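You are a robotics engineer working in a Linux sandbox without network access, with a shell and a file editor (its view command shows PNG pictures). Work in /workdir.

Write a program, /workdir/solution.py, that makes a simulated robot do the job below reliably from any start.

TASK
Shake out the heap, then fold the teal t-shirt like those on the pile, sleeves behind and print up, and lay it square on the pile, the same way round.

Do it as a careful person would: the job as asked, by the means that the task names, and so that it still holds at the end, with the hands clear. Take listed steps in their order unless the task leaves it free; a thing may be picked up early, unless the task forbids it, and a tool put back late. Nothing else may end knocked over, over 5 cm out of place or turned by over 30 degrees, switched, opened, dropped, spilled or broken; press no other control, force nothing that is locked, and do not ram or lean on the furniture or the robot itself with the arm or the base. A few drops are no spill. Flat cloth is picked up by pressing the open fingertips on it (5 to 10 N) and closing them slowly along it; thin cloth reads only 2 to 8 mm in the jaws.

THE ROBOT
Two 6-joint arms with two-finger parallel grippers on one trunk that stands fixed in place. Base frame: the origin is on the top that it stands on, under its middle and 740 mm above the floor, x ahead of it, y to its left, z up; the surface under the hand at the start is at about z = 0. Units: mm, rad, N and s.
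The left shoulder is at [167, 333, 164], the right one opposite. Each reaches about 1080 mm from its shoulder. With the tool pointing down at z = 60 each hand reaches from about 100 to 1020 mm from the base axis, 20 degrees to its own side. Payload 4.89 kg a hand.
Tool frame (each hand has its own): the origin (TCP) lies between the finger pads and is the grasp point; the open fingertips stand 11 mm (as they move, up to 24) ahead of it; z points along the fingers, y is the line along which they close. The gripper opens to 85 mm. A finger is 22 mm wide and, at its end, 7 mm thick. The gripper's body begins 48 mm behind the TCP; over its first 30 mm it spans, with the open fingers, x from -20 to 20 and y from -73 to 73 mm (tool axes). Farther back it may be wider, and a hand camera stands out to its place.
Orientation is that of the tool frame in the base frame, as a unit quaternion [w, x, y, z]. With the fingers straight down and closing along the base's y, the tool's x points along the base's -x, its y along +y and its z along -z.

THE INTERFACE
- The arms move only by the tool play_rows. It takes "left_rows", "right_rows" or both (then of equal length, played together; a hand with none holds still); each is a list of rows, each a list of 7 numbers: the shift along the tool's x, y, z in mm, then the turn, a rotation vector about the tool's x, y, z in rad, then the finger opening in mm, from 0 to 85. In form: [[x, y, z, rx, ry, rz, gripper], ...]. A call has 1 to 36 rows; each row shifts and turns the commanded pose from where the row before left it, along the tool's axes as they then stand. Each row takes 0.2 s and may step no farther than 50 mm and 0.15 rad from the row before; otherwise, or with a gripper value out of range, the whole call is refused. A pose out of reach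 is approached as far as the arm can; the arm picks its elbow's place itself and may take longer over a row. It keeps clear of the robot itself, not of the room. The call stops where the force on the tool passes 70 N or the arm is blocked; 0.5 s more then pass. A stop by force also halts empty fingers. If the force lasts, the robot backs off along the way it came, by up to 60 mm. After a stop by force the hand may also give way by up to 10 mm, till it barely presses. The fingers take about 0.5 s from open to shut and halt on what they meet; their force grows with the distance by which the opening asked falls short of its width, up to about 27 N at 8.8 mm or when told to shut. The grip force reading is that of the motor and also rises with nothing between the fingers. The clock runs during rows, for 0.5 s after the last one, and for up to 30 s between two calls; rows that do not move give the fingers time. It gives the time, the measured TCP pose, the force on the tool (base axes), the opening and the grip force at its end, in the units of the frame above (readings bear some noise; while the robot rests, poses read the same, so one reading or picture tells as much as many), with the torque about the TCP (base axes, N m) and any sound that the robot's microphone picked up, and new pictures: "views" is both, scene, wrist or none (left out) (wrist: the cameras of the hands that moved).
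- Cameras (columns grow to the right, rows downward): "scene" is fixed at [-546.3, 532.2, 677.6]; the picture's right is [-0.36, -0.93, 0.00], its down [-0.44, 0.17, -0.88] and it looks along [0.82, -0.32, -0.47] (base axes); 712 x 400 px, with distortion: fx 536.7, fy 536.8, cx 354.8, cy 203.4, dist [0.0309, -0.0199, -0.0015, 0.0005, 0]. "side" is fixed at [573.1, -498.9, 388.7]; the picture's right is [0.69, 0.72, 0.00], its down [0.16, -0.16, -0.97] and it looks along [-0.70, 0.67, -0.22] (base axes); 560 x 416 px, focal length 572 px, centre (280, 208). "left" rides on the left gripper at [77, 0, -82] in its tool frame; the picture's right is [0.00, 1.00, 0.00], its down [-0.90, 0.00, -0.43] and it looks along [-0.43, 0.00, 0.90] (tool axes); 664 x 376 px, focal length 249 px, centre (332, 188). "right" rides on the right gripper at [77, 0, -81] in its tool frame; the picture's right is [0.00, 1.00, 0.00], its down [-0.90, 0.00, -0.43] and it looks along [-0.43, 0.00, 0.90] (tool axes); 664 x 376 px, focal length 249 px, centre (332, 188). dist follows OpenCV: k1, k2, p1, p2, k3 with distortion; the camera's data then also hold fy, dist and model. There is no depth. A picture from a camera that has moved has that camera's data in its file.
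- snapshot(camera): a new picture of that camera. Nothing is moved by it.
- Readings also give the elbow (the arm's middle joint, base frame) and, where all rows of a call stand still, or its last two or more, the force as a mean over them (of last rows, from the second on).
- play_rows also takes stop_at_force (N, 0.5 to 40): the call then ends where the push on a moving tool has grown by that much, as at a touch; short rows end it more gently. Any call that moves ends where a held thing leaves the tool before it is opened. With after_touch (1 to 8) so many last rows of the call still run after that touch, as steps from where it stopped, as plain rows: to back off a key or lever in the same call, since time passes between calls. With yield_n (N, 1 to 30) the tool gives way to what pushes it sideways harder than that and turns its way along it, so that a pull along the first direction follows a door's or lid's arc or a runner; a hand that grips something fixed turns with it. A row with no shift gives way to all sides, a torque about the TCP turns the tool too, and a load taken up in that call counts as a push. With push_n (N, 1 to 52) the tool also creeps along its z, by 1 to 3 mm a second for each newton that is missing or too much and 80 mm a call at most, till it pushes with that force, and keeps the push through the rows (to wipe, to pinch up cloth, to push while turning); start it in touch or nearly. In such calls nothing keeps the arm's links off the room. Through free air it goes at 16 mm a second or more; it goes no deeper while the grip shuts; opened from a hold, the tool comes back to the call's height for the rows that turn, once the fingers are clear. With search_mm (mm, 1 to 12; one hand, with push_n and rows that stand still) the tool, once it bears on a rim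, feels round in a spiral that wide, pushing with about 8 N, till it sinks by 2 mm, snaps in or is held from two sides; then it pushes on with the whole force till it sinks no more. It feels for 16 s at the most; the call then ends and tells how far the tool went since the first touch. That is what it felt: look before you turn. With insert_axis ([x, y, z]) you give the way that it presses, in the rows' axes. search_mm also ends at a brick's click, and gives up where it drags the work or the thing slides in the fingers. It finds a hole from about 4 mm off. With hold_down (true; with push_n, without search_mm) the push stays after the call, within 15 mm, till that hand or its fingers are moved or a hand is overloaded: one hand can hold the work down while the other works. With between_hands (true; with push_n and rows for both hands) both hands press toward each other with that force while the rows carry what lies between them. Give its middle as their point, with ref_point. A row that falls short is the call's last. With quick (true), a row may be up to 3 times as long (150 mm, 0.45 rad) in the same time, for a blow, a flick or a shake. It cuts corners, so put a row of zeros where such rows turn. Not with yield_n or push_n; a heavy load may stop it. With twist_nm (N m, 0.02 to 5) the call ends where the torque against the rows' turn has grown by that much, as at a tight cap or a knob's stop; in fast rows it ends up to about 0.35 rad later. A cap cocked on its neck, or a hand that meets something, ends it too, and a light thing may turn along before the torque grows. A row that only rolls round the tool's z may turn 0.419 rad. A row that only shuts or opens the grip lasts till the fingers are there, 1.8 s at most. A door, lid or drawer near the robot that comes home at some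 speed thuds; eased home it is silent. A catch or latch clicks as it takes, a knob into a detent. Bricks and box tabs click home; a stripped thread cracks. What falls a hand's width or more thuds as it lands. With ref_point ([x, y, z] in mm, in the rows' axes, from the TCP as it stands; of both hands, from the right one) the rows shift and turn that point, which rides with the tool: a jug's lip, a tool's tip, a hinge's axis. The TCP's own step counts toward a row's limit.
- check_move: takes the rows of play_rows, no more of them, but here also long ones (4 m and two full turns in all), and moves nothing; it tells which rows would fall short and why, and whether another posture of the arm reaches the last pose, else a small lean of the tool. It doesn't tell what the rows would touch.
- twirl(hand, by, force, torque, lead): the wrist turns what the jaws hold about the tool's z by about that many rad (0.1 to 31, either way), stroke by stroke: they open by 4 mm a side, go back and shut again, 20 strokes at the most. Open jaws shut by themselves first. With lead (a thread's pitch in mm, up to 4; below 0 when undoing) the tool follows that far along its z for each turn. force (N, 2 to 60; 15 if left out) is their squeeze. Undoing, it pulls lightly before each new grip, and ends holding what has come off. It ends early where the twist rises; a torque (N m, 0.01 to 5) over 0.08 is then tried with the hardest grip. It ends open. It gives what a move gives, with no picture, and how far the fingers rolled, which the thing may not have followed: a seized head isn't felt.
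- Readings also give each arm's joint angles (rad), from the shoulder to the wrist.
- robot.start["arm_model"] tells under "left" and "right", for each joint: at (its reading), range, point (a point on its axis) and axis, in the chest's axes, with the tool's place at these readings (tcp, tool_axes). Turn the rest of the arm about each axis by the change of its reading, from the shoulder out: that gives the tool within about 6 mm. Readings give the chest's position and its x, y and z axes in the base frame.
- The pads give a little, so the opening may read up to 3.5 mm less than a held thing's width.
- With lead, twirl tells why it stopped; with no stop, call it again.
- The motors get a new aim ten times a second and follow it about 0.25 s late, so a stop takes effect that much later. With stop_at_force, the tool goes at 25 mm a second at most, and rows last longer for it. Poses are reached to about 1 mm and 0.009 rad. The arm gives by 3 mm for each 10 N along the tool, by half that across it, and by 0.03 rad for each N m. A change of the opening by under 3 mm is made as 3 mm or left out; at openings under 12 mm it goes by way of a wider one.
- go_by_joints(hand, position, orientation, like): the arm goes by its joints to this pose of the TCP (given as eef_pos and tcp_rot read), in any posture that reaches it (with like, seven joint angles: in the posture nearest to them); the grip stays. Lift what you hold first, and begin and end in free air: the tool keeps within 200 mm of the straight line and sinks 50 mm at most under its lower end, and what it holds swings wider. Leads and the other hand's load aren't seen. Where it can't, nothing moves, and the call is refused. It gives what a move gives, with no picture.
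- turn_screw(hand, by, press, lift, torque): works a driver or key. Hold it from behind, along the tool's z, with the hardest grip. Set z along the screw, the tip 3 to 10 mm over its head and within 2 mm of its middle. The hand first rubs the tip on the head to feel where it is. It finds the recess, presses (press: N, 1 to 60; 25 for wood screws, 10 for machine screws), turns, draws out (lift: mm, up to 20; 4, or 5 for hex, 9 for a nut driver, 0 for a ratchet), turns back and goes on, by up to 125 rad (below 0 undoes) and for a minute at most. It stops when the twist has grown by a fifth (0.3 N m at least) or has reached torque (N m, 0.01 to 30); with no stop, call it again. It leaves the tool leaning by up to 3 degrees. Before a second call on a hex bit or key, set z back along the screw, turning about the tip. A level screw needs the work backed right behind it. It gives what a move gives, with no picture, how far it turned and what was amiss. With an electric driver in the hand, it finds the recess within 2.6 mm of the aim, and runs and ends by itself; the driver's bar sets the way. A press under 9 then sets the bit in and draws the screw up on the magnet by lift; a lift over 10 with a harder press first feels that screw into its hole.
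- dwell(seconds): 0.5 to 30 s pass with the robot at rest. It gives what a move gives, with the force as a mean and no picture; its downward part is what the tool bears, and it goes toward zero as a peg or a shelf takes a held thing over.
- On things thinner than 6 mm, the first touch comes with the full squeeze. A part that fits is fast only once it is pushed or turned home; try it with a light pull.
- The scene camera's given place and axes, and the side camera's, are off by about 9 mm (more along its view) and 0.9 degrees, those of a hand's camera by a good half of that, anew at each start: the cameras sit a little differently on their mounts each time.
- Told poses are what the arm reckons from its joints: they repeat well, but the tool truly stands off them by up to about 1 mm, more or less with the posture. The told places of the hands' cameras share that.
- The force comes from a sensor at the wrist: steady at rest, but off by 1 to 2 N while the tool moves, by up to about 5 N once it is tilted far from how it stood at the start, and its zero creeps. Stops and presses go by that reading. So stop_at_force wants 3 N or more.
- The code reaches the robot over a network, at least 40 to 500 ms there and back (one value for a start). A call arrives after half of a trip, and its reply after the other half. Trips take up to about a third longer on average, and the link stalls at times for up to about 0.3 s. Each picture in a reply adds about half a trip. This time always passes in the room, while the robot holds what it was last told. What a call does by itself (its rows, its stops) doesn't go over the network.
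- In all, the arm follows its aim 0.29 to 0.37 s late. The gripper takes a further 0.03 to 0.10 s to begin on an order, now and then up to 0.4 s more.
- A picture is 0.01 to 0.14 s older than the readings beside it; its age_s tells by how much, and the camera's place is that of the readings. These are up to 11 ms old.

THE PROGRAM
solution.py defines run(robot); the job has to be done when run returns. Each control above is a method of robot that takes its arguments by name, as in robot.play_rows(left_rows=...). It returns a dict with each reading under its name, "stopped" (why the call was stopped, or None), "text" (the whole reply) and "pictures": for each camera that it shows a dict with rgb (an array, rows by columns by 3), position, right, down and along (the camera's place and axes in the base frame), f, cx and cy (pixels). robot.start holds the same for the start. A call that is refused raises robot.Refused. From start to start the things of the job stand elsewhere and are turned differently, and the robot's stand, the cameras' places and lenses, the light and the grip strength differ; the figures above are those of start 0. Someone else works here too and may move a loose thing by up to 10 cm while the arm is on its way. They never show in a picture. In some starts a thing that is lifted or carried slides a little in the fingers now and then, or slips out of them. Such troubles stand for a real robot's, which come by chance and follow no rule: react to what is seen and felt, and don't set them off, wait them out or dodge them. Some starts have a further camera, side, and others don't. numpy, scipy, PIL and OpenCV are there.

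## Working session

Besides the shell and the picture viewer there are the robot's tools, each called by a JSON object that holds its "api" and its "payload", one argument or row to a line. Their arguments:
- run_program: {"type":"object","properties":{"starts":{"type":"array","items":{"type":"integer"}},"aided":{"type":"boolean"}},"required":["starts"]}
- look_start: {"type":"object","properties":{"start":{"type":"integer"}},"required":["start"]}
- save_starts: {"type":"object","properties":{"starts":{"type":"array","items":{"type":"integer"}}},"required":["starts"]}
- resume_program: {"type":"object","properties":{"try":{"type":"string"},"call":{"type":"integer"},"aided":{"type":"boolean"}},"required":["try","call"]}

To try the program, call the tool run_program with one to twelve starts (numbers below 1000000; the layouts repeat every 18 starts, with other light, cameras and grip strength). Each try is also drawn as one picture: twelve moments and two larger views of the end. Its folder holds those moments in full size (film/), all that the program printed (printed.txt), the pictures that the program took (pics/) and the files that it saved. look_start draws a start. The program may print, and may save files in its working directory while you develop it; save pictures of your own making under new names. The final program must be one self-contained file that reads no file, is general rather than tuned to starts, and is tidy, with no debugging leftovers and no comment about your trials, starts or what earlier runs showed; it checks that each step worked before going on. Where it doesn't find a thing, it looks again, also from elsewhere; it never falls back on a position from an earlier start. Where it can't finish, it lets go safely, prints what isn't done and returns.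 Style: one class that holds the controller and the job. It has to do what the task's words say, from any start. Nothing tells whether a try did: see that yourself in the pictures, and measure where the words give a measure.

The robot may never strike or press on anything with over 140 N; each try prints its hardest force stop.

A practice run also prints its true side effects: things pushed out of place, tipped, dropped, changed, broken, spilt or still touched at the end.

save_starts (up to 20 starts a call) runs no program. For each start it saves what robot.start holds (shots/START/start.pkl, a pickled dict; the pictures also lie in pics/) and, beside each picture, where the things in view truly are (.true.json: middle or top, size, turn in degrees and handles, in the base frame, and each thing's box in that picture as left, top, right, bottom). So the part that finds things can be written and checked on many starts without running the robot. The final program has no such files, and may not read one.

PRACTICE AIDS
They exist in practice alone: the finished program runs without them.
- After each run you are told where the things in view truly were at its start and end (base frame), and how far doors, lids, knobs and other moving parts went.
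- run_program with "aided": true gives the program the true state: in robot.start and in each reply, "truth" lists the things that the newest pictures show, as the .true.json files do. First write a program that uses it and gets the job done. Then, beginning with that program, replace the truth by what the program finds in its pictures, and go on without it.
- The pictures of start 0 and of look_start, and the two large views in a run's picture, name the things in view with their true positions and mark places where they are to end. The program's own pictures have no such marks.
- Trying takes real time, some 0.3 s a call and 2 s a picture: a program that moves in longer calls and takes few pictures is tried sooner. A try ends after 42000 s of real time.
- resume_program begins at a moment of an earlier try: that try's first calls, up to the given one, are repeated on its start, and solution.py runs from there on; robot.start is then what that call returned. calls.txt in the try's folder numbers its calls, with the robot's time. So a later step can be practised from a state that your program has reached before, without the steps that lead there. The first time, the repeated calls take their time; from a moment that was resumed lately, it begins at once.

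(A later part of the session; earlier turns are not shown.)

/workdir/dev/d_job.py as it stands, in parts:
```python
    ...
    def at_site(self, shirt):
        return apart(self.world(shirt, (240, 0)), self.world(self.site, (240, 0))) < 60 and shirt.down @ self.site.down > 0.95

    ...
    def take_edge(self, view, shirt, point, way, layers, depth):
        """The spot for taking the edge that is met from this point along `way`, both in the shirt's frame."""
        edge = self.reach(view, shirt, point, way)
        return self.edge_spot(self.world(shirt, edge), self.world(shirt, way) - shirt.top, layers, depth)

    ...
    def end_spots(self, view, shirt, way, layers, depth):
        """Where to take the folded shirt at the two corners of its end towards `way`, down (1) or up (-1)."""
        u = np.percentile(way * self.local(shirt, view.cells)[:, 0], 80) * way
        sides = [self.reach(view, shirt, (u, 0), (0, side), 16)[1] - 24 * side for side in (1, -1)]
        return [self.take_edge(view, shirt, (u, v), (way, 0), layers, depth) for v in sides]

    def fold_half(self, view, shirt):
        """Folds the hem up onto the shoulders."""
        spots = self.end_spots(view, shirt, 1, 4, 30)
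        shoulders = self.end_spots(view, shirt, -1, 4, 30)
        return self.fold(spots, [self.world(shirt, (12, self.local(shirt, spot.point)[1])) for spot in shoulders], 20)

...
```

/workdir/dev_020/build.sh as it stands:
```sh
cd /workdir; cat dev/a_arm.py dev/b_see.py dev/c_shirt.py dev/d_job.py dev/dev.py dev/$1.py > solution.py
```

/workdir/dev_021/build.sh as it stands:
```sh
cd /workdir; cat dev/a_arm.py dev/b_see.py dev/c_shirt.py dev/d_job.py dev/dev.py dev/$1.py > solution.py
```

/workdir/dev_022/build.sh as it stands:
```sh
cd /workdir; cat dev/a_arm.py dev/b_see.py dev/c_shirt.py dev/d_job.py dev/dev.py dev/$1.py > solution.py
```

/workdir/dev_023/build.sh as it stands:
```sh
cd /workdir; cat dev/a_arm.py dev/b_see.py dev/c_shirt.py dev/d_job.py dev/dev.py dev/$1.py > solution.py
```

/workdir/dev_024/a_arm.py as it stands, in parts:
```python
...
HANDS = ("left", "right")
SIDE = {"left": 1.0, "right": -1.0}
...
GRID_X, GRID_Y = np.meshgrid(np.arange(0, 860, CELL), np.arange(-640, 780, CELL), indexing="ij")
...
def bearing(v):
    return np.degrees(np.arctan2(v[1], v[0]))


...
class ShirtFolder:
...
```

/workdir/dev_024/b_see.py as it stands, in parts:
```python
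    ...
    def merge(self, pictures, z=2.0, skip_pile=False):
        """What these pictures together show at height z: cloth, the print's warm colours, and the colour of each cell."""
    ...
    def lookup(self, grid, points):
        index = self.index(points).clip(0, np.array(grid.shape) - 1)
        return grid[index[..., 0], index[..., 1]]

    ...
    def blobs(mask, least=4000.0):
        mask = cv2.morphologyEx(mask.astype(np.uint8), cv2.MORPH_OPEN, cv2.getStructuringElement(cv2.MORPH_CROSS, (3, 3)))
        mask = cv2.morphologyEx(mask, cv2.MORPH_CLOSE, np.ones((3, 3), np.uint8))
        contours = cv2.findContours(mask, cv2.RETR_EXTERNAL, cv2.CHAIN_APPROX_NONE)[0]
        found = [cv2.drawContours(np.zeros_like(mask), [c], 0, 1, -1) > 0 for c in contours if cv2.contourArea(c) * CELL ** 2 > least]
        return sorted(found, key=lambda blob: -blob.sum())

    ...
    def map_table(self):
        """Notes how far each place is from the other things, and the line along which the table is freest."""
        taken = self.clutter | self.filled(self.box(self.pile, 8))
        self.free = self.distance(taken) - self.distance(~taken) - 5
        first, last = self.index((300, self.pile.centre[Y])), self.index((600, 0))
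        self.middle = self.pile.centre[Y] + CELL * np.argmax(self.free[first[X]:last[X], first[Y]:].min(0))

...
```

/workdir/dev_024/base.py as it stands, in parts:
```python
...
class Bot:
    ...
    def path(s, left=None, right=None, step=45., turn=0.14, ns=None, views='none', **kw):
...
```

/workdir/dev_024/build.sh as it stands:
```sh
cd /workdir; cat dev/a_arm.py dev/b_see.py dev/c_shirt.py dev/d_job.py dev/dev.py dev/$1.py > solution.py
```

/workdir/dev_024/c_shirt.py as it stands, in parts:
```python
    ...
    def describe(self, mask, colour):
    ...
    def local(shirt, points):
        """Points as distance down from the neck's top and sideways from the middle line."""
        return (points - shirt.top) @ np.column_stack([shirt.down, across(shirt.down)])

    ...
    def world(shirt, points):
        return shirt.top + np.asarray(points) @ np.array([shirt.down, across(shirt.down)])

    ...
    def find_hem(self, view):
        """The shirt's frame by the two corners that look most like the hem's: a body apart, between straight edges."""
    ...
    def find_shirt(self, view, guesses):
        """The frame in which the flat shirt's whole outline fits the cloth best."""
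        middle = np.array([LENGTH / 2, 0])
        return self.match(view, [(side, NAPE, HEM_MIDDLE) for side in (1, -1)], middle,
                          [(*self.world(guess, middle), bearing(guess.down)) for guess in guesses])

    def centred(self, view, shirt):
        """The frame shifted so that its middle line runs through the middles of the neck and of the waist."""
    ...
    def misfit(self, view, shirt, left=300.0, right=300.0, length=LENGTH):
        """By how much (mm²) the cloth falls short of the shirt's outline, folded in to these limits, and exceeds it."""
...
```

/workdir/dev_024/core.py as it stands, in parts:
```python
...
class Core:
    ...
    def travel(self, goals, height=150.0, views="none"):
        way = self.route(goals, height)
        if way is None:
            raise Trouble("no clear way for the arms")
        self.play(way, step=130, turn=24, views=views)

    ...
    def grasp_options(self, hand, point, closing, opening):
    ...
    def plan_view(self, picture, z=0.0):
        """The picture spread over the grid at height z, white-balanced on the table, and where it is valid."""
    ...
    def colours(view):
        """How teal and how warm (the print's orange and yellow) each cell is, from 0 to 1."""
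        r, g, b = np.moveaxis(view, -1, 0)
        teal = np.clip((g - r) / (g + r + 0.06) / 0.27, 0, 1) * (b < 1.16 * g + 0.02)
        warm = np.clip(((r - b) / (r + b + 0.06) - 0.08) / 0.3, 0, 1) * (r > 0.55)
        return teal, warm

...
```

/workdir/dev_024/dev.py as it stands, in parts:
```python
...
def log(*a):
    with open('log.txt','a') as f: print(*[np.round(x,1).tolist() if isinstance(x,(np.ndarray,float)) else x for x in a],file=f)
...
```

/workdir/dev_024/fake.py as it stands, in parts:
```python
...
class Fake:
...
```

```bash
cd /workdir && cat tmp/sites.py tmp/dry3.py tmp/ed.py tmp/clut.py dev/fake.py
```

```text
import sys; A=sys.argv[1:]; sys.argv=['x']; sys.path.insert(0,'/workdir/tmp')
exec(open('/workdir/tmp/dry2.py').read().split("if __name__")[0])
sys.path.insert(0,'/workdir/dev'); import looks
ims=[]
for s in range(18):
    t=time.process_time(); r,J=setup(s); m=poly(J,J.world(J.site,TEMPL)); im=np.full(GRID_X.shape+(3,),220,np.uint8); im[J.free<-4]=90; im[m]=(0,150,150); im[GRID_X>J.wall]=120
    for b,R in ((J.base['left'],76),(J.base['right'],76),((0,0),45)): im[np.hypot(GRID_X-b[0],GRID_Y-b[1])<R]=0
    im=cv2.resize(im[::-1,::-1][20:,90:600],None,fx=.6,fy=.6,interpolation=cv2.INTER_AREA); cv2.putText(im,'%d %s %d f%d'%(s,J.site.top.astype(int).tolist(),round(bearing(J.site.down)),J.free[m].min()+5),(2,12),0,.45,(255,0,0),1); ims.append(im)
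print(time.process_time()-t); looks.montage(ims,6,'/workdir/tmp/a.png')
import sys; A=sys.argv[1:]; sys.argv=['x']; sys.path.insert(0,'/workdir/tmp')
from dry2 import *
TEE=np.array([(122,274),(205,222),(199,178),(484,173),(484,-173),(199,-178),(205,-222),(122,-274)],float)
def tee(J,end,go,uv=TEE):
    sh=NS(top=np.array(end)+122*np.array(go),down=-np.array(go)); v=mkview(J,sh.top,bearing(sh.down),uv); return v,sh,J.find_cuffs(v,sh)
Dev.stretch=lambda J,line:556
_lo=Dev.lay_out
def lay_out(J,v,c,end=None,go=(1,0),*a,**k):
    ok=_lo(J,v,c,end,go,*a,**k)
    if ok: J.info+=' go%d'%bearing(go); J.lastlay=(end,np.array(go))
    return ok
Dev.lay_out=lay_out
def lay(J,r,name,src,flip,up,uv=TEE):
    v,sh,c=tee(J,*src,uv); J.lastlay=None
    step(J,r,name,lambda:J.lay_by_cuffs(v,c,flip,up)); return J.lastlay
def unf(J,r,src):
    v,sh,c=tee(J,*src); fl=NS(crease={s:J.world(sh,(122,90*s)) for s in (1,-1)},edges={s:J.world(sh,(220,90*s)) for s in (1,-1)})
    step(J,r,'unfold',lambda:J.unfold(fl))
if __name__=='__main__':
  for s in map(int,A[1].split(',')):
    r,J=setup(s); sh=J.site; print('\ns',s,'site',J.site.top,round(bearing(J.site.down)),'free',*[round(float(J.lookup(J.free,J.landmark(sh,CUFF,k)))) for k in (1,-1)],end='')
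    far=(np.array([min(J.wall-65,680),J.middle]),heading(0))
    if 'k' in A[0]: site=lay(J,r,'AK',far,True,True); site and unf(J,r,site)
    if 'a' in A[0]: a=lay(J,r,'AF',far,False,True); a and unf(J,r,a); a and lay(J,r,'>site',a,True,True,TEMPL)
    if 'c' in A[0]:
        c=lay(J,r,'BK',far,False,False); c and lay(J,r,'>site',c,True,True)
        c=lay(J,r,'BF',far,True,False); c and unf(J,r,c); c and lay(J,r,'>site',c,True,True,TEMPL)
    suite(J,r,A[0])
    if 'x' in A[0]:
        Dev.closeup=lambda J,t:None; step(J,r,'pat',lambda:pat(J)); step(J,r,'clear',lambda:J.draw_out([J.corner_spot(NS(point=J.pile.centre-10*J.pile.axis,outward=J.pile.axis),0,50,72)]))
  print()
import sys
def sub(f,a,b,n=1):
    p='/workdir/dev/'+f; s=open(p).read(); assert s.count(a)==n,(f,s.count(a),a[:60]); open(p,'w').write(s.replace(a,b))
def func(f,name,new):
    import re
    p='/workdir/dev/'+f; s=open(p).read(); m=re.search(r'    def %s\(.*?\n(?=\n    def |\n    @|\n    # ---|\Z)'%name,s,re.S); assert m,name
    open(p,'w').write(s[:m.start()]+new.strip('\n')+'\n'+s[m.end():])
import sys,glob,pickle,numpy as np,cv2
sys.path.insert(0,'/workdir/dev'); import looks
GX,GY=np.meshgrid(np.arange(0,860,2.),np.arange(-640,780,2.),indexing='ij')
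ims=[]
for dd in sys.argv[1:]:
    dd,_,k=dd.partition(':'); f=dd+'/look%02d.pkl'%int(k or 1); d=pickle.load(open(f,'rb')); im,px=looks.merged(d['pics'],3.0,xr=(0,800),yr=(-450,700)); im=im.copy()
    c=np.unpackbits(d['self']['clutter'])[:GX.size].reshape(GX.shape)
    for ct in cv2.findContours(c,cv2.RETR_EXTERNAL,cv2.CHAIN_APPROX_SIMPLE)[0]:
        cv2.polylines(im,[np.array([px(p) for p in ct[:,0,::-1]*2.+[0,-640]])],True,(255,0,0),1)
    s=d['self']['site']; O=np.array([(16, 0), (11, 35), (0, 55), (43, 153), (116, 274), (208, 222), (199, 178), (270, 177), (484, 173), (484, 0)], float); O=np.vstack([O,O[::-1]*[1,-1]])
    cv2.polylines(im,[np.array([px(s.top+p[0]*s.down+p[1]*np.array([-s.down[1],s.down[0]])) for p in O])],True,(255,255,0),1)
    cv2.putText(im,dd[-11:],(2,12),0,.45,(0,0,0),1); ims.append(im)
looks.montage(ims,4,'/workdir/tmp/m.png')
"""Kinematic stand-in for the robot: no cloth; replays given pictures."""
import numpy as np, pickle, sys
from scipy.spatial.transform import Rotation as Rot
sys.path.insert(0,'/workdir/dev')
import kin
class Fake:
    class Refused(Exception): pass
    def __init__(s,start=0,looks=None):
        s.start=pickle.load(open(f'/workdir/shots/{start}/start.pkl','rb')); s.st=dict(s.start); s._n=1; s.looks=looks or []; s.t=0
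        s.q={h:np.array(s.start[h+'_joint angles'])[kin.IDX] for h in ('left','right')}
    def play_rows(s,left_rows=None,right_rows=None,views='none',quick=False,**kw):
        s._n+=1; st=dict(s.st); st['stopped']=None; st['text']=''
        for h,rows in (('left',left_rows),('right',right_rows)):
            if rows is None: continue
            assert len(rows)<=36
            w,x,y,z=st[h+'_tcp_rot']; R=Rot.from_quat([x,y,z,w]).as_matrix(); p=np.array(st[h+'_eef_pos'],float)
            for k,r in enumerate(rows):
                assert np.linalg.norm(r[:3])<=(150 if quick else 50) and np.linalg.norm(r[3:6])<=(.45 if quick else .15),(r,quick)
                assert not(quick and 'push_n' in kw)
                p=p+R@r[:3]; R=R@Rot.from_rotvec(r[3:6]).as_matrix()
                s.q[h],e=kin.ik(h,p,R,s.q[h])
                if e>3: print('   IK FAIL',h,p.round(),e)
                if 'stop_at_force' in kw and abs(r[2])<1 and k>=3: break
            x,y,z,w=Rot.from_matrix(R).as_quat(); st[h+'_tcp_rot']=[w,x,y,z]; st[h+'_eef_pos']=p.tolist(); st[h+'_grip_width']=max(rows[-1][6],4.)
            st[h+'_joint angles']=np.insert(s.q[h],2,0).tolist(); n=len(rows)
        s.t+=n*.2+.8; st['time_s']=s.t
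        if views!='none' and s.looks:
            L=s.looks.pop(0) if len(s.looks)>1 else s.looks[0]; st['pictures']=L['pictures']; st['truth']=L['truth']
        s.st=st; return st
    def check_move(s,**k): return {}
```

```bash
cd /workdir && cat tmp/dry2.py; cat > tmp/atsite.py <<'E'
import sys,glob,pickle,numpy as np,os
sys.path.insert(0,'/workdir/dev'); os.chdir('/workdir/tmp')
exec(''.join(open('/workdir/dev/'+f).read() for f in ('a_arm.py','b_see.py','c_shirt.py','d_job.py')))
import fake
def load(f):
    d=pickle.load(open(f,'rb')); J=ShirtFolder(fake.Fake(int(f.split('start')[1].split('/')[0].split('_')[0])%18)); vars(J).update(d['self']); J.clutter=np.unpackbits(J.clutter)[:GRID_X.size].reshape(GRID_X.shape)>0; J.map_table()
    pics=[SimpleNamespace(rgb=c['rgb'],f=c['f'],centre=np.array([c['cx'],c['cy']]),place=c['position'],axes=np.column_stack([c['right'],c['down'],c['along']])) for c in d['pics']]
    plan=J.merge(pics,skip_pile=True); J.pics=pics
    return J,J.describe(J.blobs(plan.cloth)[0],plan.colour),d
if __name__=='__main__':
  for r in sys.argv[1:]:
    for dd in sorted(glob.glob(f'/workdir/runs/{r}_start*'),key=lambda d:int(d.split('start')[1])%18):
        L=[l for l in open(dd+'/log.txt') if l.startswith(('run','dump'))]
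        for f in sorted(glob.glob(dd+'/look*.pkl')):
            d=pickle.load(open(f,'rb'))
            if not d['label'].startswith('unfold'): continue
            J,v,d=load(f); hem=J.find_hem(v)
            if not hem or not J.at_site(hem): continue
            s=J.find_shirt(v,[hem]); o=J.misfit(v,s); c=J.centred(v,s); k=int(f[-6:-4]); i=[j for j,l in enumerate(L) if l.startswith('dump %d '%k)][0]; run=[l for l in L[:i] if l.startswith('run')][-1].strip()
            print(dd[-6:].split('t')[-1],'L%d'%(int(dd.split('start')[1])%18),k,J.site.top,round(bearing(J.site.down)),'|',run,'| cuffmid',J.local(J.site,J.world(s,(120,0))).round()-[120,0],'hem',J.local(J.site,J.world(s,(484,0))).round()-[484,0],'mm',o.missing_middle,'top',round(J.local(s,v.rim)[:,0].min()))
E
python3 tmp/atsite.py 023 024
```

```text
import sys,os,runpy,pickle,time,json,glob
import numpy as np, cv2
from types import SimpleNamespace as NS
os.makedirs('/workdir/tmp/start1',exist_ok=True); os.chdir('/workdir/tmp/start1'); sys.path.insert(0,'/workdir/dev')
import fake
open('log.txt','w').close()
src=open('/workdir/solution.py').read()
G={'__name__':'sol'}; exec(compile(src,'solution.py','exec'),G); globals().update({k:v for k,v in G.items() if k not in('__name__','time','os','glob')})
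PILES={7:(259,-248,-73),0:(381,-218,-70),1:(270,-270,-92),2:(429,-318,-101),3:(323,-231,-117),4:(344,-334,-94),5:(372,-346,-90),6:(315,-322,-94),8:(334,-367,-95),9:(309,-350,-80),10:(298,-344,-114),11:(290,-273,-90),13:(312,-374,-88),14:(246,-202,-119),15:(449,-352,-74),16:(313,-284,-81),17:(265,-257,-80)}
TUBS={7:(411,600,-5),0:(311,527,12),1:(329,591,-1),2:(394,498,-7),3:(334,581,0),4:(364,486,-1),5:(337,472,9),6:(416,493,9),10:(417,449,10),11:(409,612,0),14:(324,590,10),15:(394,482,23),17:(401,588,-17)}
TEMPL=np.vstack([OUTLINE,OUTLINE[::-1]*[1,-1]])
def poly(J,pts):
    return cv2.fillPoly(np.zeros(GRID_X.shape,np.uint8),[J.index(pts)[:,::-1].astype(np.int32)],1)>0
def mkview(J,top,ang,uv=TEMPL,ink=False):
    d=heading(ang); pts=np.array(top)+uv@np.array([d,across(d)]); m=poly(J,pts)
    k=poly(J,np.array(top)+np.array([(110,-60),(110,60),(225,60),(225,-60)])@np.array([d,across(d)])) if ink else m&False
    c=np.dstack([0.15+0.8*k,0.5+0*k,0.5+0*k]); return J.describe(m,c)
TUBS.update({8:(391,487,1),9:(397,485,-2),12:(409,533,-12),13:(381,520,-4),16:(362,497,14)})
LAY=pickle.load(open('/workdir/tmp/layouts.pkl','rb'))
def setup(s,grow=3):
    r=fake.Fake(s); J=Dev(r); J.pile=LAY[s]['pile']; J.wall=LAY[s]['wall']
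    tx,ty,ta=TUBS[s]; tub=J.filled(J.box(NS(centre=np.array([tx,ty]),axis=heading(ta),length=288,width=218),grow))
    J.clutter=np.maximum.accumulate(tub|(GRID_Y>600),axis=1); J.clutter[:100]|=J.clutter[100]; J.clutter_top=62
    J.map_table(); J.choose_site(); return r,J
def step(J,r,name,f):
    t=time.process_time(); t0=r.t; J.ran=0; J.info=''
    J.play({h:[J.vary(J.pose(h),z=max(J.pose(h)[2],160),grip=85)] for h in HANDS},check=False)
    try: J.photograph0({h:(450,J.middle+140*SIDE[h],490,0,-9,0) for h in HANDS})
    except Trouble as e: print('  [look]',e,end='')
    try: res=f(); msg='ok'
    except Trouble as e: msg='FAIL '+str(e); res=None
    print(f' {name}:{(J.info if msg=="ok" else msg) if res is not False else "NO"}'+(f'[{J.ran}]' if J.ran else '')+(f'({time.process_time()-t:.0f}s)' if time.process_time()-t>4 else ''),end='',flush=True); return res
_p=Dev.pinch; _r=Dev.release
def pinch(J,plan,*a,**k):
    J.info=' '+''.join(h[0] for h in plan.grasps)+'/'.join('%d'%np.linalg.norm(g[LEAN]) for g in plan.grasps.values()); _p(J,plan,*a,**k)
def release(J,w,*a,**k):
    J.info+='>'+'/'.join('%d'%np.linalg.norm(J.pose(h)[LEAN]) for h in HANDS); _r(J,w,*a,**k)
_s=Dev.smooth_off
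def smooth_off(J,go):
    f=lambda:' '+'|'.join('%d,%d,%d'%(wrap(p[YAW]-bearing(go)-90*SIDE[h]),p[LEAN]@go,p[LEAN]@across(go)) for h,p in J.poses().items())
    J.info+=' L%d'%J.L+f(); _s(J,go); J.info+=f()+' r%d'%J.room(J.poses()).min()
Dev.smooth_off=smooth_off
Dev.pinch=pinch; Dev.release=release
def photograph0(self,goals):
    goals = self.ease({h: [[*goals[h], 85.0] if h in goals else self.rest(h)] for h in HANDS})
    self.travel({h: goals[h][0] for h in HANDS})
Dev.photograph0=photograph0

STRIP=np.array([(13,0),(0,56),(22,99),(482,95),(482,-95),(22,-99),(0,-56)],float); HALFV=STRIP.copy(); HALFV[3:5,0]=244
def side_at_site(J,v,sh,side,up=False):
    cuff,corner=(J.corner_near(v,J.landmark(sh,k,side),60) for k in (CUFF,HEM))
    ends_on=-side if up else side
    a,b=(J.landmark(J.site,k,ends_on) for k in (CUFF,HEM)); go=ends_on*across(unit(b-a)); end=(a+b)/2-12*go
    return J.lay_out(v,[cuff,corner][::ends_on],end,go,515,taut=False,sided=True)
def suite(J,r,what):
    a=bearing(J.site.down); sh=J.site; v=mkview(J,sh.top,a)
    if 's' in what:
        for side in (1,-1): step(J,r,'lay%+d'%side,lambda:side_at_site(J,v,sh,side))
    if 'u' in what:
        for side in (1,-1): step(J,r,'flip%+d'%side,lambda:side_at_site(J,v,sh,side,True))
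    if 't' in what:
        t=NS(top=np.array([min(J.wall-65,680)+125,J.middle]),down=heading(180)); vt=mkview(J,t.top,180,np.vstack([OUTLINE[4:],OUTLINE[:3:-1]*[1,-1]]))
        for up in (0,1):
            for side in (1,-1): step(J,r,'T%d%+d'%(up,side),lambda:side_at_site(J,vt,t,side,up))
    if 'f' in what:
        for side in (1,-1): step(J,r,'fold%+d'%side,lambda:J.fold_side(v,sh,side))
    if 'b' in what: step(J,r,'half',lambda:J.fold_half(mkview(J,sh.top,a,STRIP),sh))
    if 'p' in what:
        step(J,r,'pile',lambda:J.put_on_pile(mkview(J,sh.top,a,HALFV),sh))
if __name__=='__main__':
  for s in map(int,sys.argv[2].split(',')) if len(sys.argv)>2 else sorted(PILES):
    r,J=setup(s)
    if len(sys.argv)>3: x,y,a=eval(sys.argv[3]); J.site=NS(top=np.array([x,y],float),down=heading(a))
    print('\ns',s,'site',J.site.top,round(bearing(J.site.down)),'mid',J.middle,end=''); suite(J,r,sys.argv[1])
  print()
72 L0 13 [186. 156.] -8 | run 358 of 365  w0 t0 z12,81 | cuffmid [-36.  -3.] hem [-37. -37.] mm 28276.0 top 128
72 L0 14 [186. 156.] -8 | run 358 of 365  w0 t0 z12,81 | cuffmid [-46.   7.] hem [-48. -34.] mm 520.0 top 3
74 L2 9 [162. 148.] -22 | run 405 of 365  w0 t69 z43,80 | cuffmid [-9.  6.] hem [-10.  14.] mm 5424.0 top 22
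74 L2 14 [162. 148.] -22 | run 391 of 365  w0 t69 z43,80 | cuffmid [-12.  11.] hem [-12.   9.] mm 2264.0 top 14
74 L2 20 [162. 148.] -22 | run 391 of 365  w0 t69 z43,80 | cuffmid [-18.   8.] hem [-18.   8.] mm 4.0 top -2
76 L4 8 [210.  76.] 0 | run 405 of 365  w0 t70 z43,43 | cuffmid [0. 6.] hem [0. 2.] mm 3620.0 top 18
76 L4 13 [210.  76.] 0 | run 405 of 365  w0 t70 z80,43 | cuffmid [-3.  9.] hem [-3.  9.] mm 2912.0 top 21
76 L4 18 [210.  76.] 0 | run 405 of 365  w0 t70 z80,43 | cuffmid [-6.  8.] hem [-6.  5.] mm 752.0 top 11
77 L5 8 [210.  80.] -6 | run 391 of 365  w0 t69 z43,80 | cuffmid [-10.  -1.] hem [-11. -12.] mm 1052.0 top 1
79 L7 9 [178. 192.] -22 | run 376 of 365  w0 t37 z28,81 | cuffmid [-21.  17.] hem [-22. -11.] mm 116.0 top -2
82 L10 12 [170. 136.] -32 | run 391 of 365  w0 t69 z43,80 | cuffmid [-17.  16.] hem [-17.  25.] mm 1280.0 top 7
84 L12 9 [202. 108.] -6 | run 391 of 365  w0 t69 z43,43 | cuffmid [-10.   0.] hem [-10.  19.] mm 72.0 top -1
86 L14 15 [226. 168.] 0 | run 391 of 365  w0 t70 z43,43 | cuffmid [-26.  -3.] hem [-27. -13.] mm 416.0 top 2
86 L14 23 [226. 168.] 0 | run 391 of 365  w0 t70 z43,43 | cuffmid [ 3. -1.] hem [ 3. -1.] mm 3492.0 top 18
87 L15 15 [186.  84.] -14 | run 391 of 365  w0 t70 z43,80 | cuffmid [-15.   4.] hem [-15.  17.] mm 968.0 top 6
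88 L16 9 [178. 144.] -20 | run 391 of 365  w0 t50 z34,80 | cuffmid [1. 1.] hem [1. 5.] mm 1064.0 top 4
89 L17 6 [178. 180.] -22 | run 391 of 365  w0 t49 z34,80 | cuffmid [-24.  12.] hem [-25. -11.] mm 5236.0 top 20
89 L17 10 [178. 180.] -22 | run 376 of 365  w0 t43 z31,80 | cuffmid [-11.   9.] hem [-11.  -6.] mm 876.0 top 4
90 L0 8 [162. 136.] -6 | run 376 of 365  w0 t0 z12,80 | cuffmid [-24. -12.] hem [-24. -15.] mm 292.0 top 5
91 L1 9 [178. 188.] -14 | run 391 of 365  w0 t70 z43,43 | cuffmid [-11. -15.] hem [-11. -15.] mm 1480.0 top 12
93 L3 15 [130. 208.] -20 | run 376 of 365  w0 t68 z42,80 | cuffmid [-7.  4.] hem [-7.  5.] mm 252.0 top 3
96 L6 8 [178. 168.] -30 | run 391 of 365  w0 t70 z43,80 | cuffmid [3. 3.] hem [3. 5.] mm 1692.0 top 9
96 L6 12 [178. 168.] -30 | run 376 of 365  w0 t70 z43,80 | cuffmid [-3.  9.] hem [-3.  4.] mm 1964.0 top 14
96 L6 16 [178. 168.] -30 | run 376 of 365  w0 t70 z43,80 | cuffmid [-7.  3.] hem [-7.  9.] mm 1820.0 top 17
96 L6 21 [226.  76.] -2 | run 391 of 365  w0 t70 z80,80 | cuffmid [ 9. -5.] hem [ 9. -9.] mm 120.0 top 3
97 L7 8 [170. 256.] -28 | run 405 of 365  w0 t70 z43,43 | cuffmid [ 9. -6.] hem [ 9. 16.] mm 1400.0 top 2
98 L8 6 [218.  52.] 0 | run 405 of 365  w0 t70 z43,43 | cuffmid [-35.  13.] hem [-35.  -6.] mm 1524.0 top 2
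99 L9 8 [170. 136.] -26 | run 391 of 365  w0 t70 z43,80 | cuffmid [-8.  7.] hem [-8. -1.] mm 256.0 top 4
100 L10 9 [170. 120.] -30 | run 391 of 365  w0 t62 z40,80 | cuffmid [-8. -2.] hem [ -9. -14.] mm 0.0 top 0
100 L10 19 [170. 120.] -30 | run 391 of 365  w0 t62 z40,80 | cuffmid [-3.  6.] hem [ -3. -12.] mm 1092.0 top 4
101 L11 8 [186. 184.] -14 | run 391 of 365  w0 t70 z43,82 | cuffmid [1. 2.] hem [1. 1.] mm 1352.0 top -2
101 L11 12 [186. 184.] -14 | run 391 of 365  w0 t70 z43,82 | cuffmid [-6.  5.] hem [-6.  5.] mm 588.0 top 0
103 L13 10 [218.  56.] 0 | run 405 of 365  w0 t70 z43,43 | cuffmid [5. 2.] hem [5. 4.] mm 1556.0 top 6
103 L13 14 [218.  56.] 0 | run 405 of 365  w0 t70 z43,43 | cuffmid [9. 4.] hem [9. 2.] mm 304.0 top 1
104 L14 10 [178. 296.] -32 | run 376 of 365  w0 t69 z43,80 | cuffmid [-7. 14.] hem [-10. -37.] mm 5708.0 top 20
104 L14 14 [178. 296.] -32 | run 376 of 365  w0 t62 z40,80 | cuffmid [-30.  12.] hem [-30.   2.] mm 1956.0 top 14
104 L14 19 [146. 272.] -32 | run 405 of 365  w0 t62 z40,80 | cuffmid [-36.  18.] hem [-36.   8.] mm 64.0 top -4
107 L17 11 [170. 236.] -28 | run 391 of 365  w0 t70 z43,82 | cuffmid [-14.  15.] hem [-14.   6.] mm 788.0 top 9
```

```bash
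cd /workdir && cat > tmp/t96.py <<'E'
import sys; sys.path.insert(0,'/workdir/tmp')
from atsite import *
J,v,d=load('/workdir/runs/024_start96/look21.pkl'); sh=J.centred(v,J.find_shirt(v,[J.find_hem(v)]))
J,v,d=load('/workdir/runs/024_start96/look23.pkl')
J.travel({h:np.array([450,J.middle+140*SIDE[h],490,0,-9,0,85]) for h in HANDS})
sp=J.end_spots(v,sh,1,4,30)
for s in sp:
    print(s.point,[ (h,len(J.grasp_options(h,s)[0])) for h in HANDS])
    for h in HANDS: print(J.grasp_options(h,s)[0][:,3:6].round().tolist())
print(J.fold_half(v,sh))
E
python3 tmp/t96.py; PAD=1 XR="(0,500)" YR="(0,500)" python3 dev/looks.py tmp/m.png 3 1.2 runs/024_start104:19,21,22; ls runs/024_start104/pics | grep png | tail -32 | tr '\n' ' '
```

```text
[694.77064592 113.64785616] [('left', 0), ('right', 0)]
[]
[]
[693.10455383 -23.05107913] [('left', 2), ('right', 2)]
[[75.0, 6.0, 21.0], [-105.0, 6.0, 21.0]]
[[75.0, 6.0, 21.0], [-105.0, 6.0, 21.0]]
False
286_left.png 286_right.png 288_left.png 288_right.png 298_left.png 298_right.png 300_left.png 300_right.png 309_left.png 309_right.png 311_left.png 311_right.png 321_left.png 321_right.png 323_left.png 323_right.png 326_left.png 326_right.png 328_left.png 328_right.png 331_left.png 331_right.png 342_left.png 342_right.png 357_left.png 357_right.png 359_left.png 359_right.png 361_left.png 361_right.png 375_left.png 375_right.png 
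```

```bash
cd /workdir && cat > tmp/t104.py <<'E'
import sys; sys.path.insert(0,'/workdir/tmp')
from atsite import *
J,v,d=load('/workdir/runs/024_start104/look22.pkl')
ims=[]
for p in J.pics:
    view,valid=J.plan_view(p,2.); t,w=J.colours(view); sl=np.s_[:220,330:580]
    ims.append(np.vstack([(view[sl].clip(0,1)**.5*255*valid[sl][...,None]).astype(np.uint8),np.dstack([(t*255*valid)[sl]]*3).astype(np.uint8)]))
ims.append(np.vstack([np.dstack([v.mask[sl]*255]*3)]*2).astype(np.uint8))
cv2.imwrite('/workdir/tmp/m.png',np.hstack(ims)[...,::-1])
E
python3 tmp/t104.py
```

```text
(no output)
```

View /workdir/tmp/m.png

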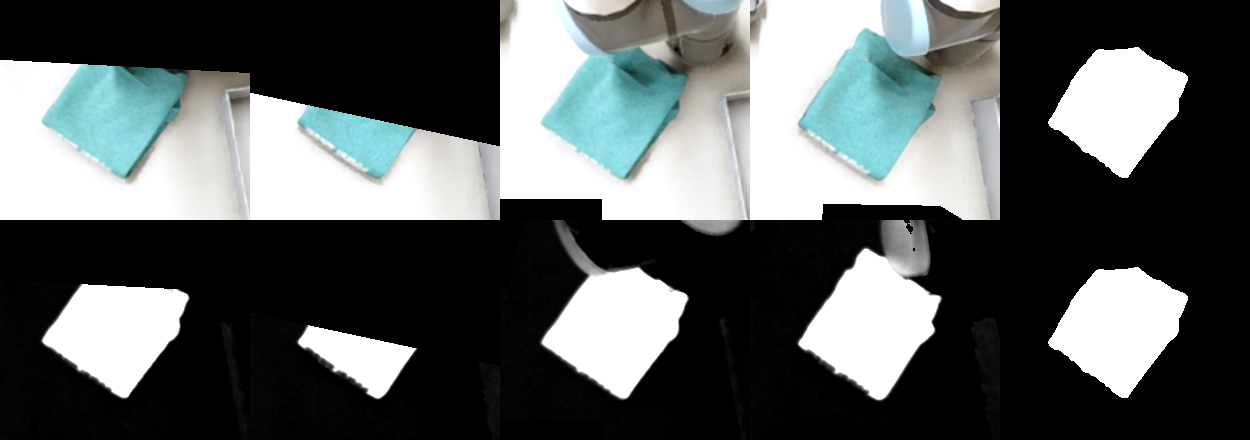

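```bash
cd /workdir && cat > tmp/tight.py <<'E'
import sys; sys.path.insert(0,'/workdir/tmp')
from atsite import *
for r in sys.argv[1:]:
    for dd in sorted(glob.glob(f'/workdir/runs/{r}_start*'),key=lambda d:int(d.split('start')[1])%18):
        L=[l.strip() for l in open(dd+'/log.txt') if l.startswith(('edges','dump','PINCH'))]
        for f in sorted(glob.glob(dd+'/look*.pkl')):
            d=pickle.load(open(f,'rb'))
            if not d['label'].startswith('unfold'): continue
            J,view,d=load(f); hem=J.find_hem(view)
            if not hem or not J.at_site(hem): continue
            shirt=J.find_shirt(view,[hem]); out=[]
            if J.misfit(view,shirt).missing_middle>6000: continue
            for side in (1,-1):
                u, v = (J.local(shirt, view.rim) * [1, side]).T
                for places in (u[(v - 0.2 * u).argmax()] + np.array([14, 36, 58]), u[(v + 1.5 * u).argmax()] - np.array([22, 50])):
                    spots = [J.take_edge(view, shirt, (place, 0), (0, side), 2, 26) for place in places]
                    out.append('%3d:'%J.lookup(J.free,spots[0].point+26*spots[0].outward)+''.join('.+'[any(len(J.grasp_options(h, s)[0]) for h in HANDS)] for s in spots))
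            k=int(f[-6:-4]); i=[j for j,l in enumerate(L) if l.startswith('dump %d '%k)][0]; e=[l for l in L[i:i+7] if l.startswith('edges')]
            print(dd[-6:].split('t')[-1].ljust(3),'L%-2d'%(int(dd.split('start')[1])%18),'%2d'%k,*out,'wall %d'%(J.wall-J.world(shirt,[(484,75),(484,-75)])[:,0].max()),e[-1][5:] if e else '')
E
python3 tmp/tight.py 022 023 024; sh dev/build.sh x1; python3 tmp/sites.py
```

```text
37  L1   6  81:+++ 311:++  53:+++ 173:++ wall 119  [92, 97, 94, 95, 93] [-91, -97, -97, -99, -97]
39  L3   7 105:+++ 331:++ 139:+++   1:.. wall 143 
40  L4  11  47:+++ 269:++  44:+++  86:++ wall 130 
44  L8  11  51:+++ 183:++  47:+++ 260:++ wall 95  [105, 108, 103, 100, 99] [-77, -90, -93, -92, -87]
45  L9   9  51:+++ 212:++  32:.++ 251:++ wall 84  [95, 102, 99, 99, 92] [-98, -99, -98, -100, -99]
46  L10 13  43:+++ 328:++  76:+++  50:++ wall 151  [96, 96, 97, 101, 101] [-97, -100, -97, -97, -92]
49  L13 15  92:+++ 230:++  53:+++ 270:++ wall 80  [100, 99, 97, 96, 94] [-95, -99, -99, -94, -92]
52  L16 15  64:+++ 330:++  14:... 161:++ wall 85 
72  L0  14  14:.++ 258:++  64:+++  62:++ wall 98  [105, 102, 100, 100, 98] [-95, -102, -103, -100, -96]
74  L2   9  45:+++ 241:++ 144:+++  52:++ wall 146 
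74  L2  14  40:+++ 242:++ 159:+++  53:++ wall 148 
74  L2  20  39:+++ 235:++ 167:+++  52:++ wall 154  [101, 99, 100, 100, 102] [-94, -98, -96, -98, -95]
76  L4   8  53:+++ 193:++  31:.++ 228:++ wall 85 
76  L4  13  31:.++ 186:++  35:.++ 233:++ wall 88 
76  L4  18  31:.++ 186:++  35:.++ 226:++ wall 91  [104, 97, 97, 103, 102] [-106, -103, -99, -97, -96]
77  L5   8  27:.++ 254:++  45:+++ 158:++ wall 94  [111, 106, 102, 104, 103] [-82, -94, -95, -98, -99]
79  L7   9  97:+++ 309:++  82:+++ 141:++ wall 144  [104, 104, 101, 103, 101] [-99, -104, -104, -103, -103]
82  L10 12  42:+++ 299:++  94:+++  63:++ wall 162  [98, 104, 102, 102, 98] [-99, -103, -100, -102, -99]
84  L12  9  70:+++ 189:++  57:+++ 186:++ wall 100  [99, 102, 102, 101, 100] [-97, -100, -100, -100, -98]
86  L14 15  42:+++ 244:++  34:+++ 278:++ wall 96  [94, 96, 96, 82, 59] [-114, -248, -160, -166, -159]
86  L14 23  53:+++ 252:++  36:+++ 316:++ wall 69 
87  L15 15  31:+++ 273:++ 104:+++  56:++ wall 121  [95, 105, 97, 104, 100] [-97, -101, -102, -99, -96]
88  L16  9  36:+++ 296:++  52:+++ 122:++ wall 119  [108, 107, 105, 109, 107] [-99, -104, -103, -102, -96]
89  L17  6  88:+++ 302:++  68:+++ 116:++ wall 149 
89  L17 10  86:+++ 302:++  54:+++ 140:++ wall 136  [101, 106, 103, 102, 102] [-100, -103, -104, -101, -99]
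90  L0   8  18:.++ 232:++  32:++.  84:++ wall 103  [97, 98, 98, 97, 93] [-103, -104, -103, -102, -99]
91  L1   9  65:+++ 297:++  69:+++ 163:++ wall 129  [103, 100, 96, 96, 95] [-97, -99, -100, -98, -96]
93  L3  15  43:+++ 266:++  84:+++  74:++ wall 124  [100, 105, 104, 101, 100] [-89, -96, -97, -101, -101]
96  L6   8  38:+++ 315:++  78:+++  48:++ wall 140 
96  L6  12  37:+++ 307:++  92:+++  44:+. wall 145 
96  L6  16  31:+++ 302:++  91:+++  46:++ wall 148 
96  L6  21  27:.++ 213:++  23:..+ 261:++ wall 57  [104, 95, 95, 90, 85] [-97, -97, -97, -98, -96]
97  L7   8  65:+++ 281:++ 138:+++ 157:++ wall 138  [94, 102, 98, 99, 96] [-103, -102, -101, -97, -93]
98  L8   6  47:+++ 190:++  58:+++ 219:++ wall 107  [90, 101, 99, 101, 97] [-100, -101, -104, -100, -94]
99  L9   8  47:+++ 281:++ 121:+++  86:++ wall 150  [100, 100, 98, 101, 101] [-98, -99, -99, -98, -95]
100 L10  9  42:+++ 331:++  91:+++  25:.. wall 165  [92, 96, 99, 102, 102] [-92, -93, -91, -84, -69]
100 L10 19  42:+++ 332:++  64:+++  34:.. wall 158  [85, 95, 100, 109, 110] [-99, -97, -96, -84, -51]
101 L11  8  83:+++ 271:++  59:+++ 172:++ wall 107 
101 L11 12  81:+++ 260:++  63:+++ 180:++ wall 113  [99, 100, 101, 98, 95] [-97, -101, -102, -103, -101]
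103 L13 10  83:+++ 220:++  49:+++ 285:++ wall 74 
103 L13 14  79:+++ 224:++  49:+++ 284:++ wall 70  [106, 104, 101, 93, 82] [-92, -98, -100, -101, -100]
104 L14 10  46:+++ 353:++  80:+++  64:++ wall 169 
104 L14 14  12:.++ 310:++ 103:+++  94:++ wall 172 
104 L14 19  24:.++ 314:++ 115:+++  67:++ wall 206  [109, 103, 101, 98, 96] [-93, -94, -94, -94, -93]
107 L17 11  47:+++ 275:++ 115:+++ 105:++ wall 153  [95, 97, 94, 94, 92] [-100, -103, -102, -97, -95]
0.22049857000000017
```

View /workdir/tmp/a.png

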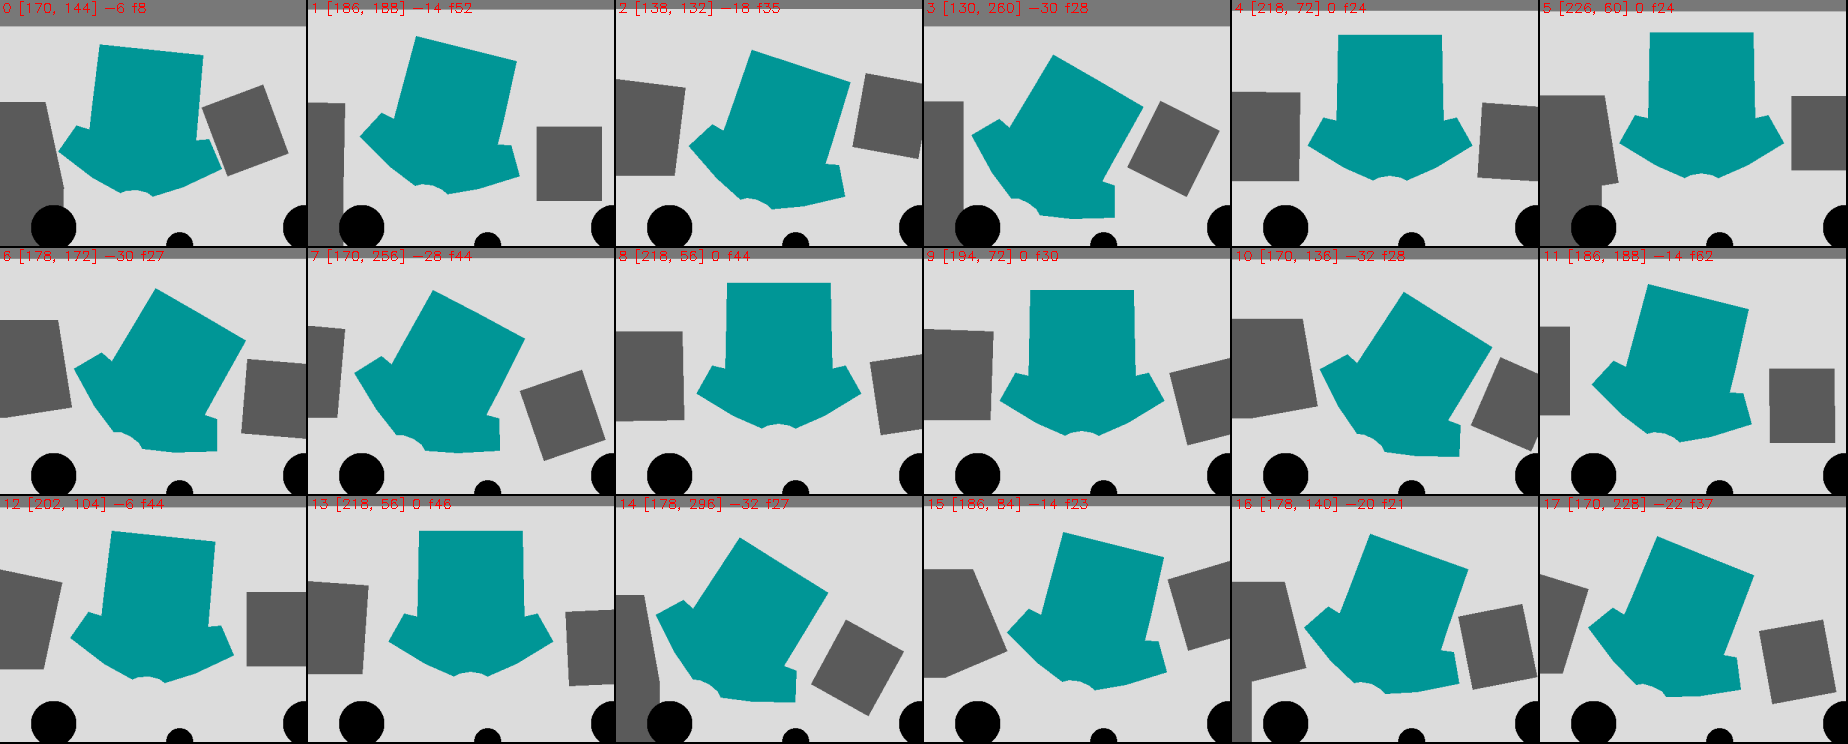

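```bash
cd /workdir && PAD=1 XR="(60,790)" YR="(-230,560)" python3 dev/looks.py tmp/m.png 6 2.6 runs/024_start93:5,6,7,8,9,10 runs/024_start104:14,15,16,17,18,19 runs/024_start103:4,5,6 runs/024_start100:3,4,5; grep -A1 -E 'stopped in row' runs/024_start93/log.txt | grep -v '^ ' | grep -v '^--' | python3 -c "
import sys,re,numpy as np
for l in sys.stdin:
    p=[eval(x) for x in re.findall(r'[lr]:(\[.*?\])',l)]
    if p[0][2]>400: print(l.split()[0],round(np.hypot(p[0][0]-p[1][0],p[0][1]-p[1][1])),re.findall(r' g([\d.]+)',l))
"
```

```text
#38 344 ['6.8', '3.6']
#51 439 ['4.0', '2.8']
#65 552 ['4.0', '2.4']
#79 540 ['1.2', '3.2']
#94 522 ['3.2', '2.8']
#110 525 ['3.2', '3.6']
#126 538 ['4.4', '3.6']
#154 388 ['4.8', '3.2']
#167 555 ['3.2', '3.2']
#190 556 ['3.6', '4.0']
```

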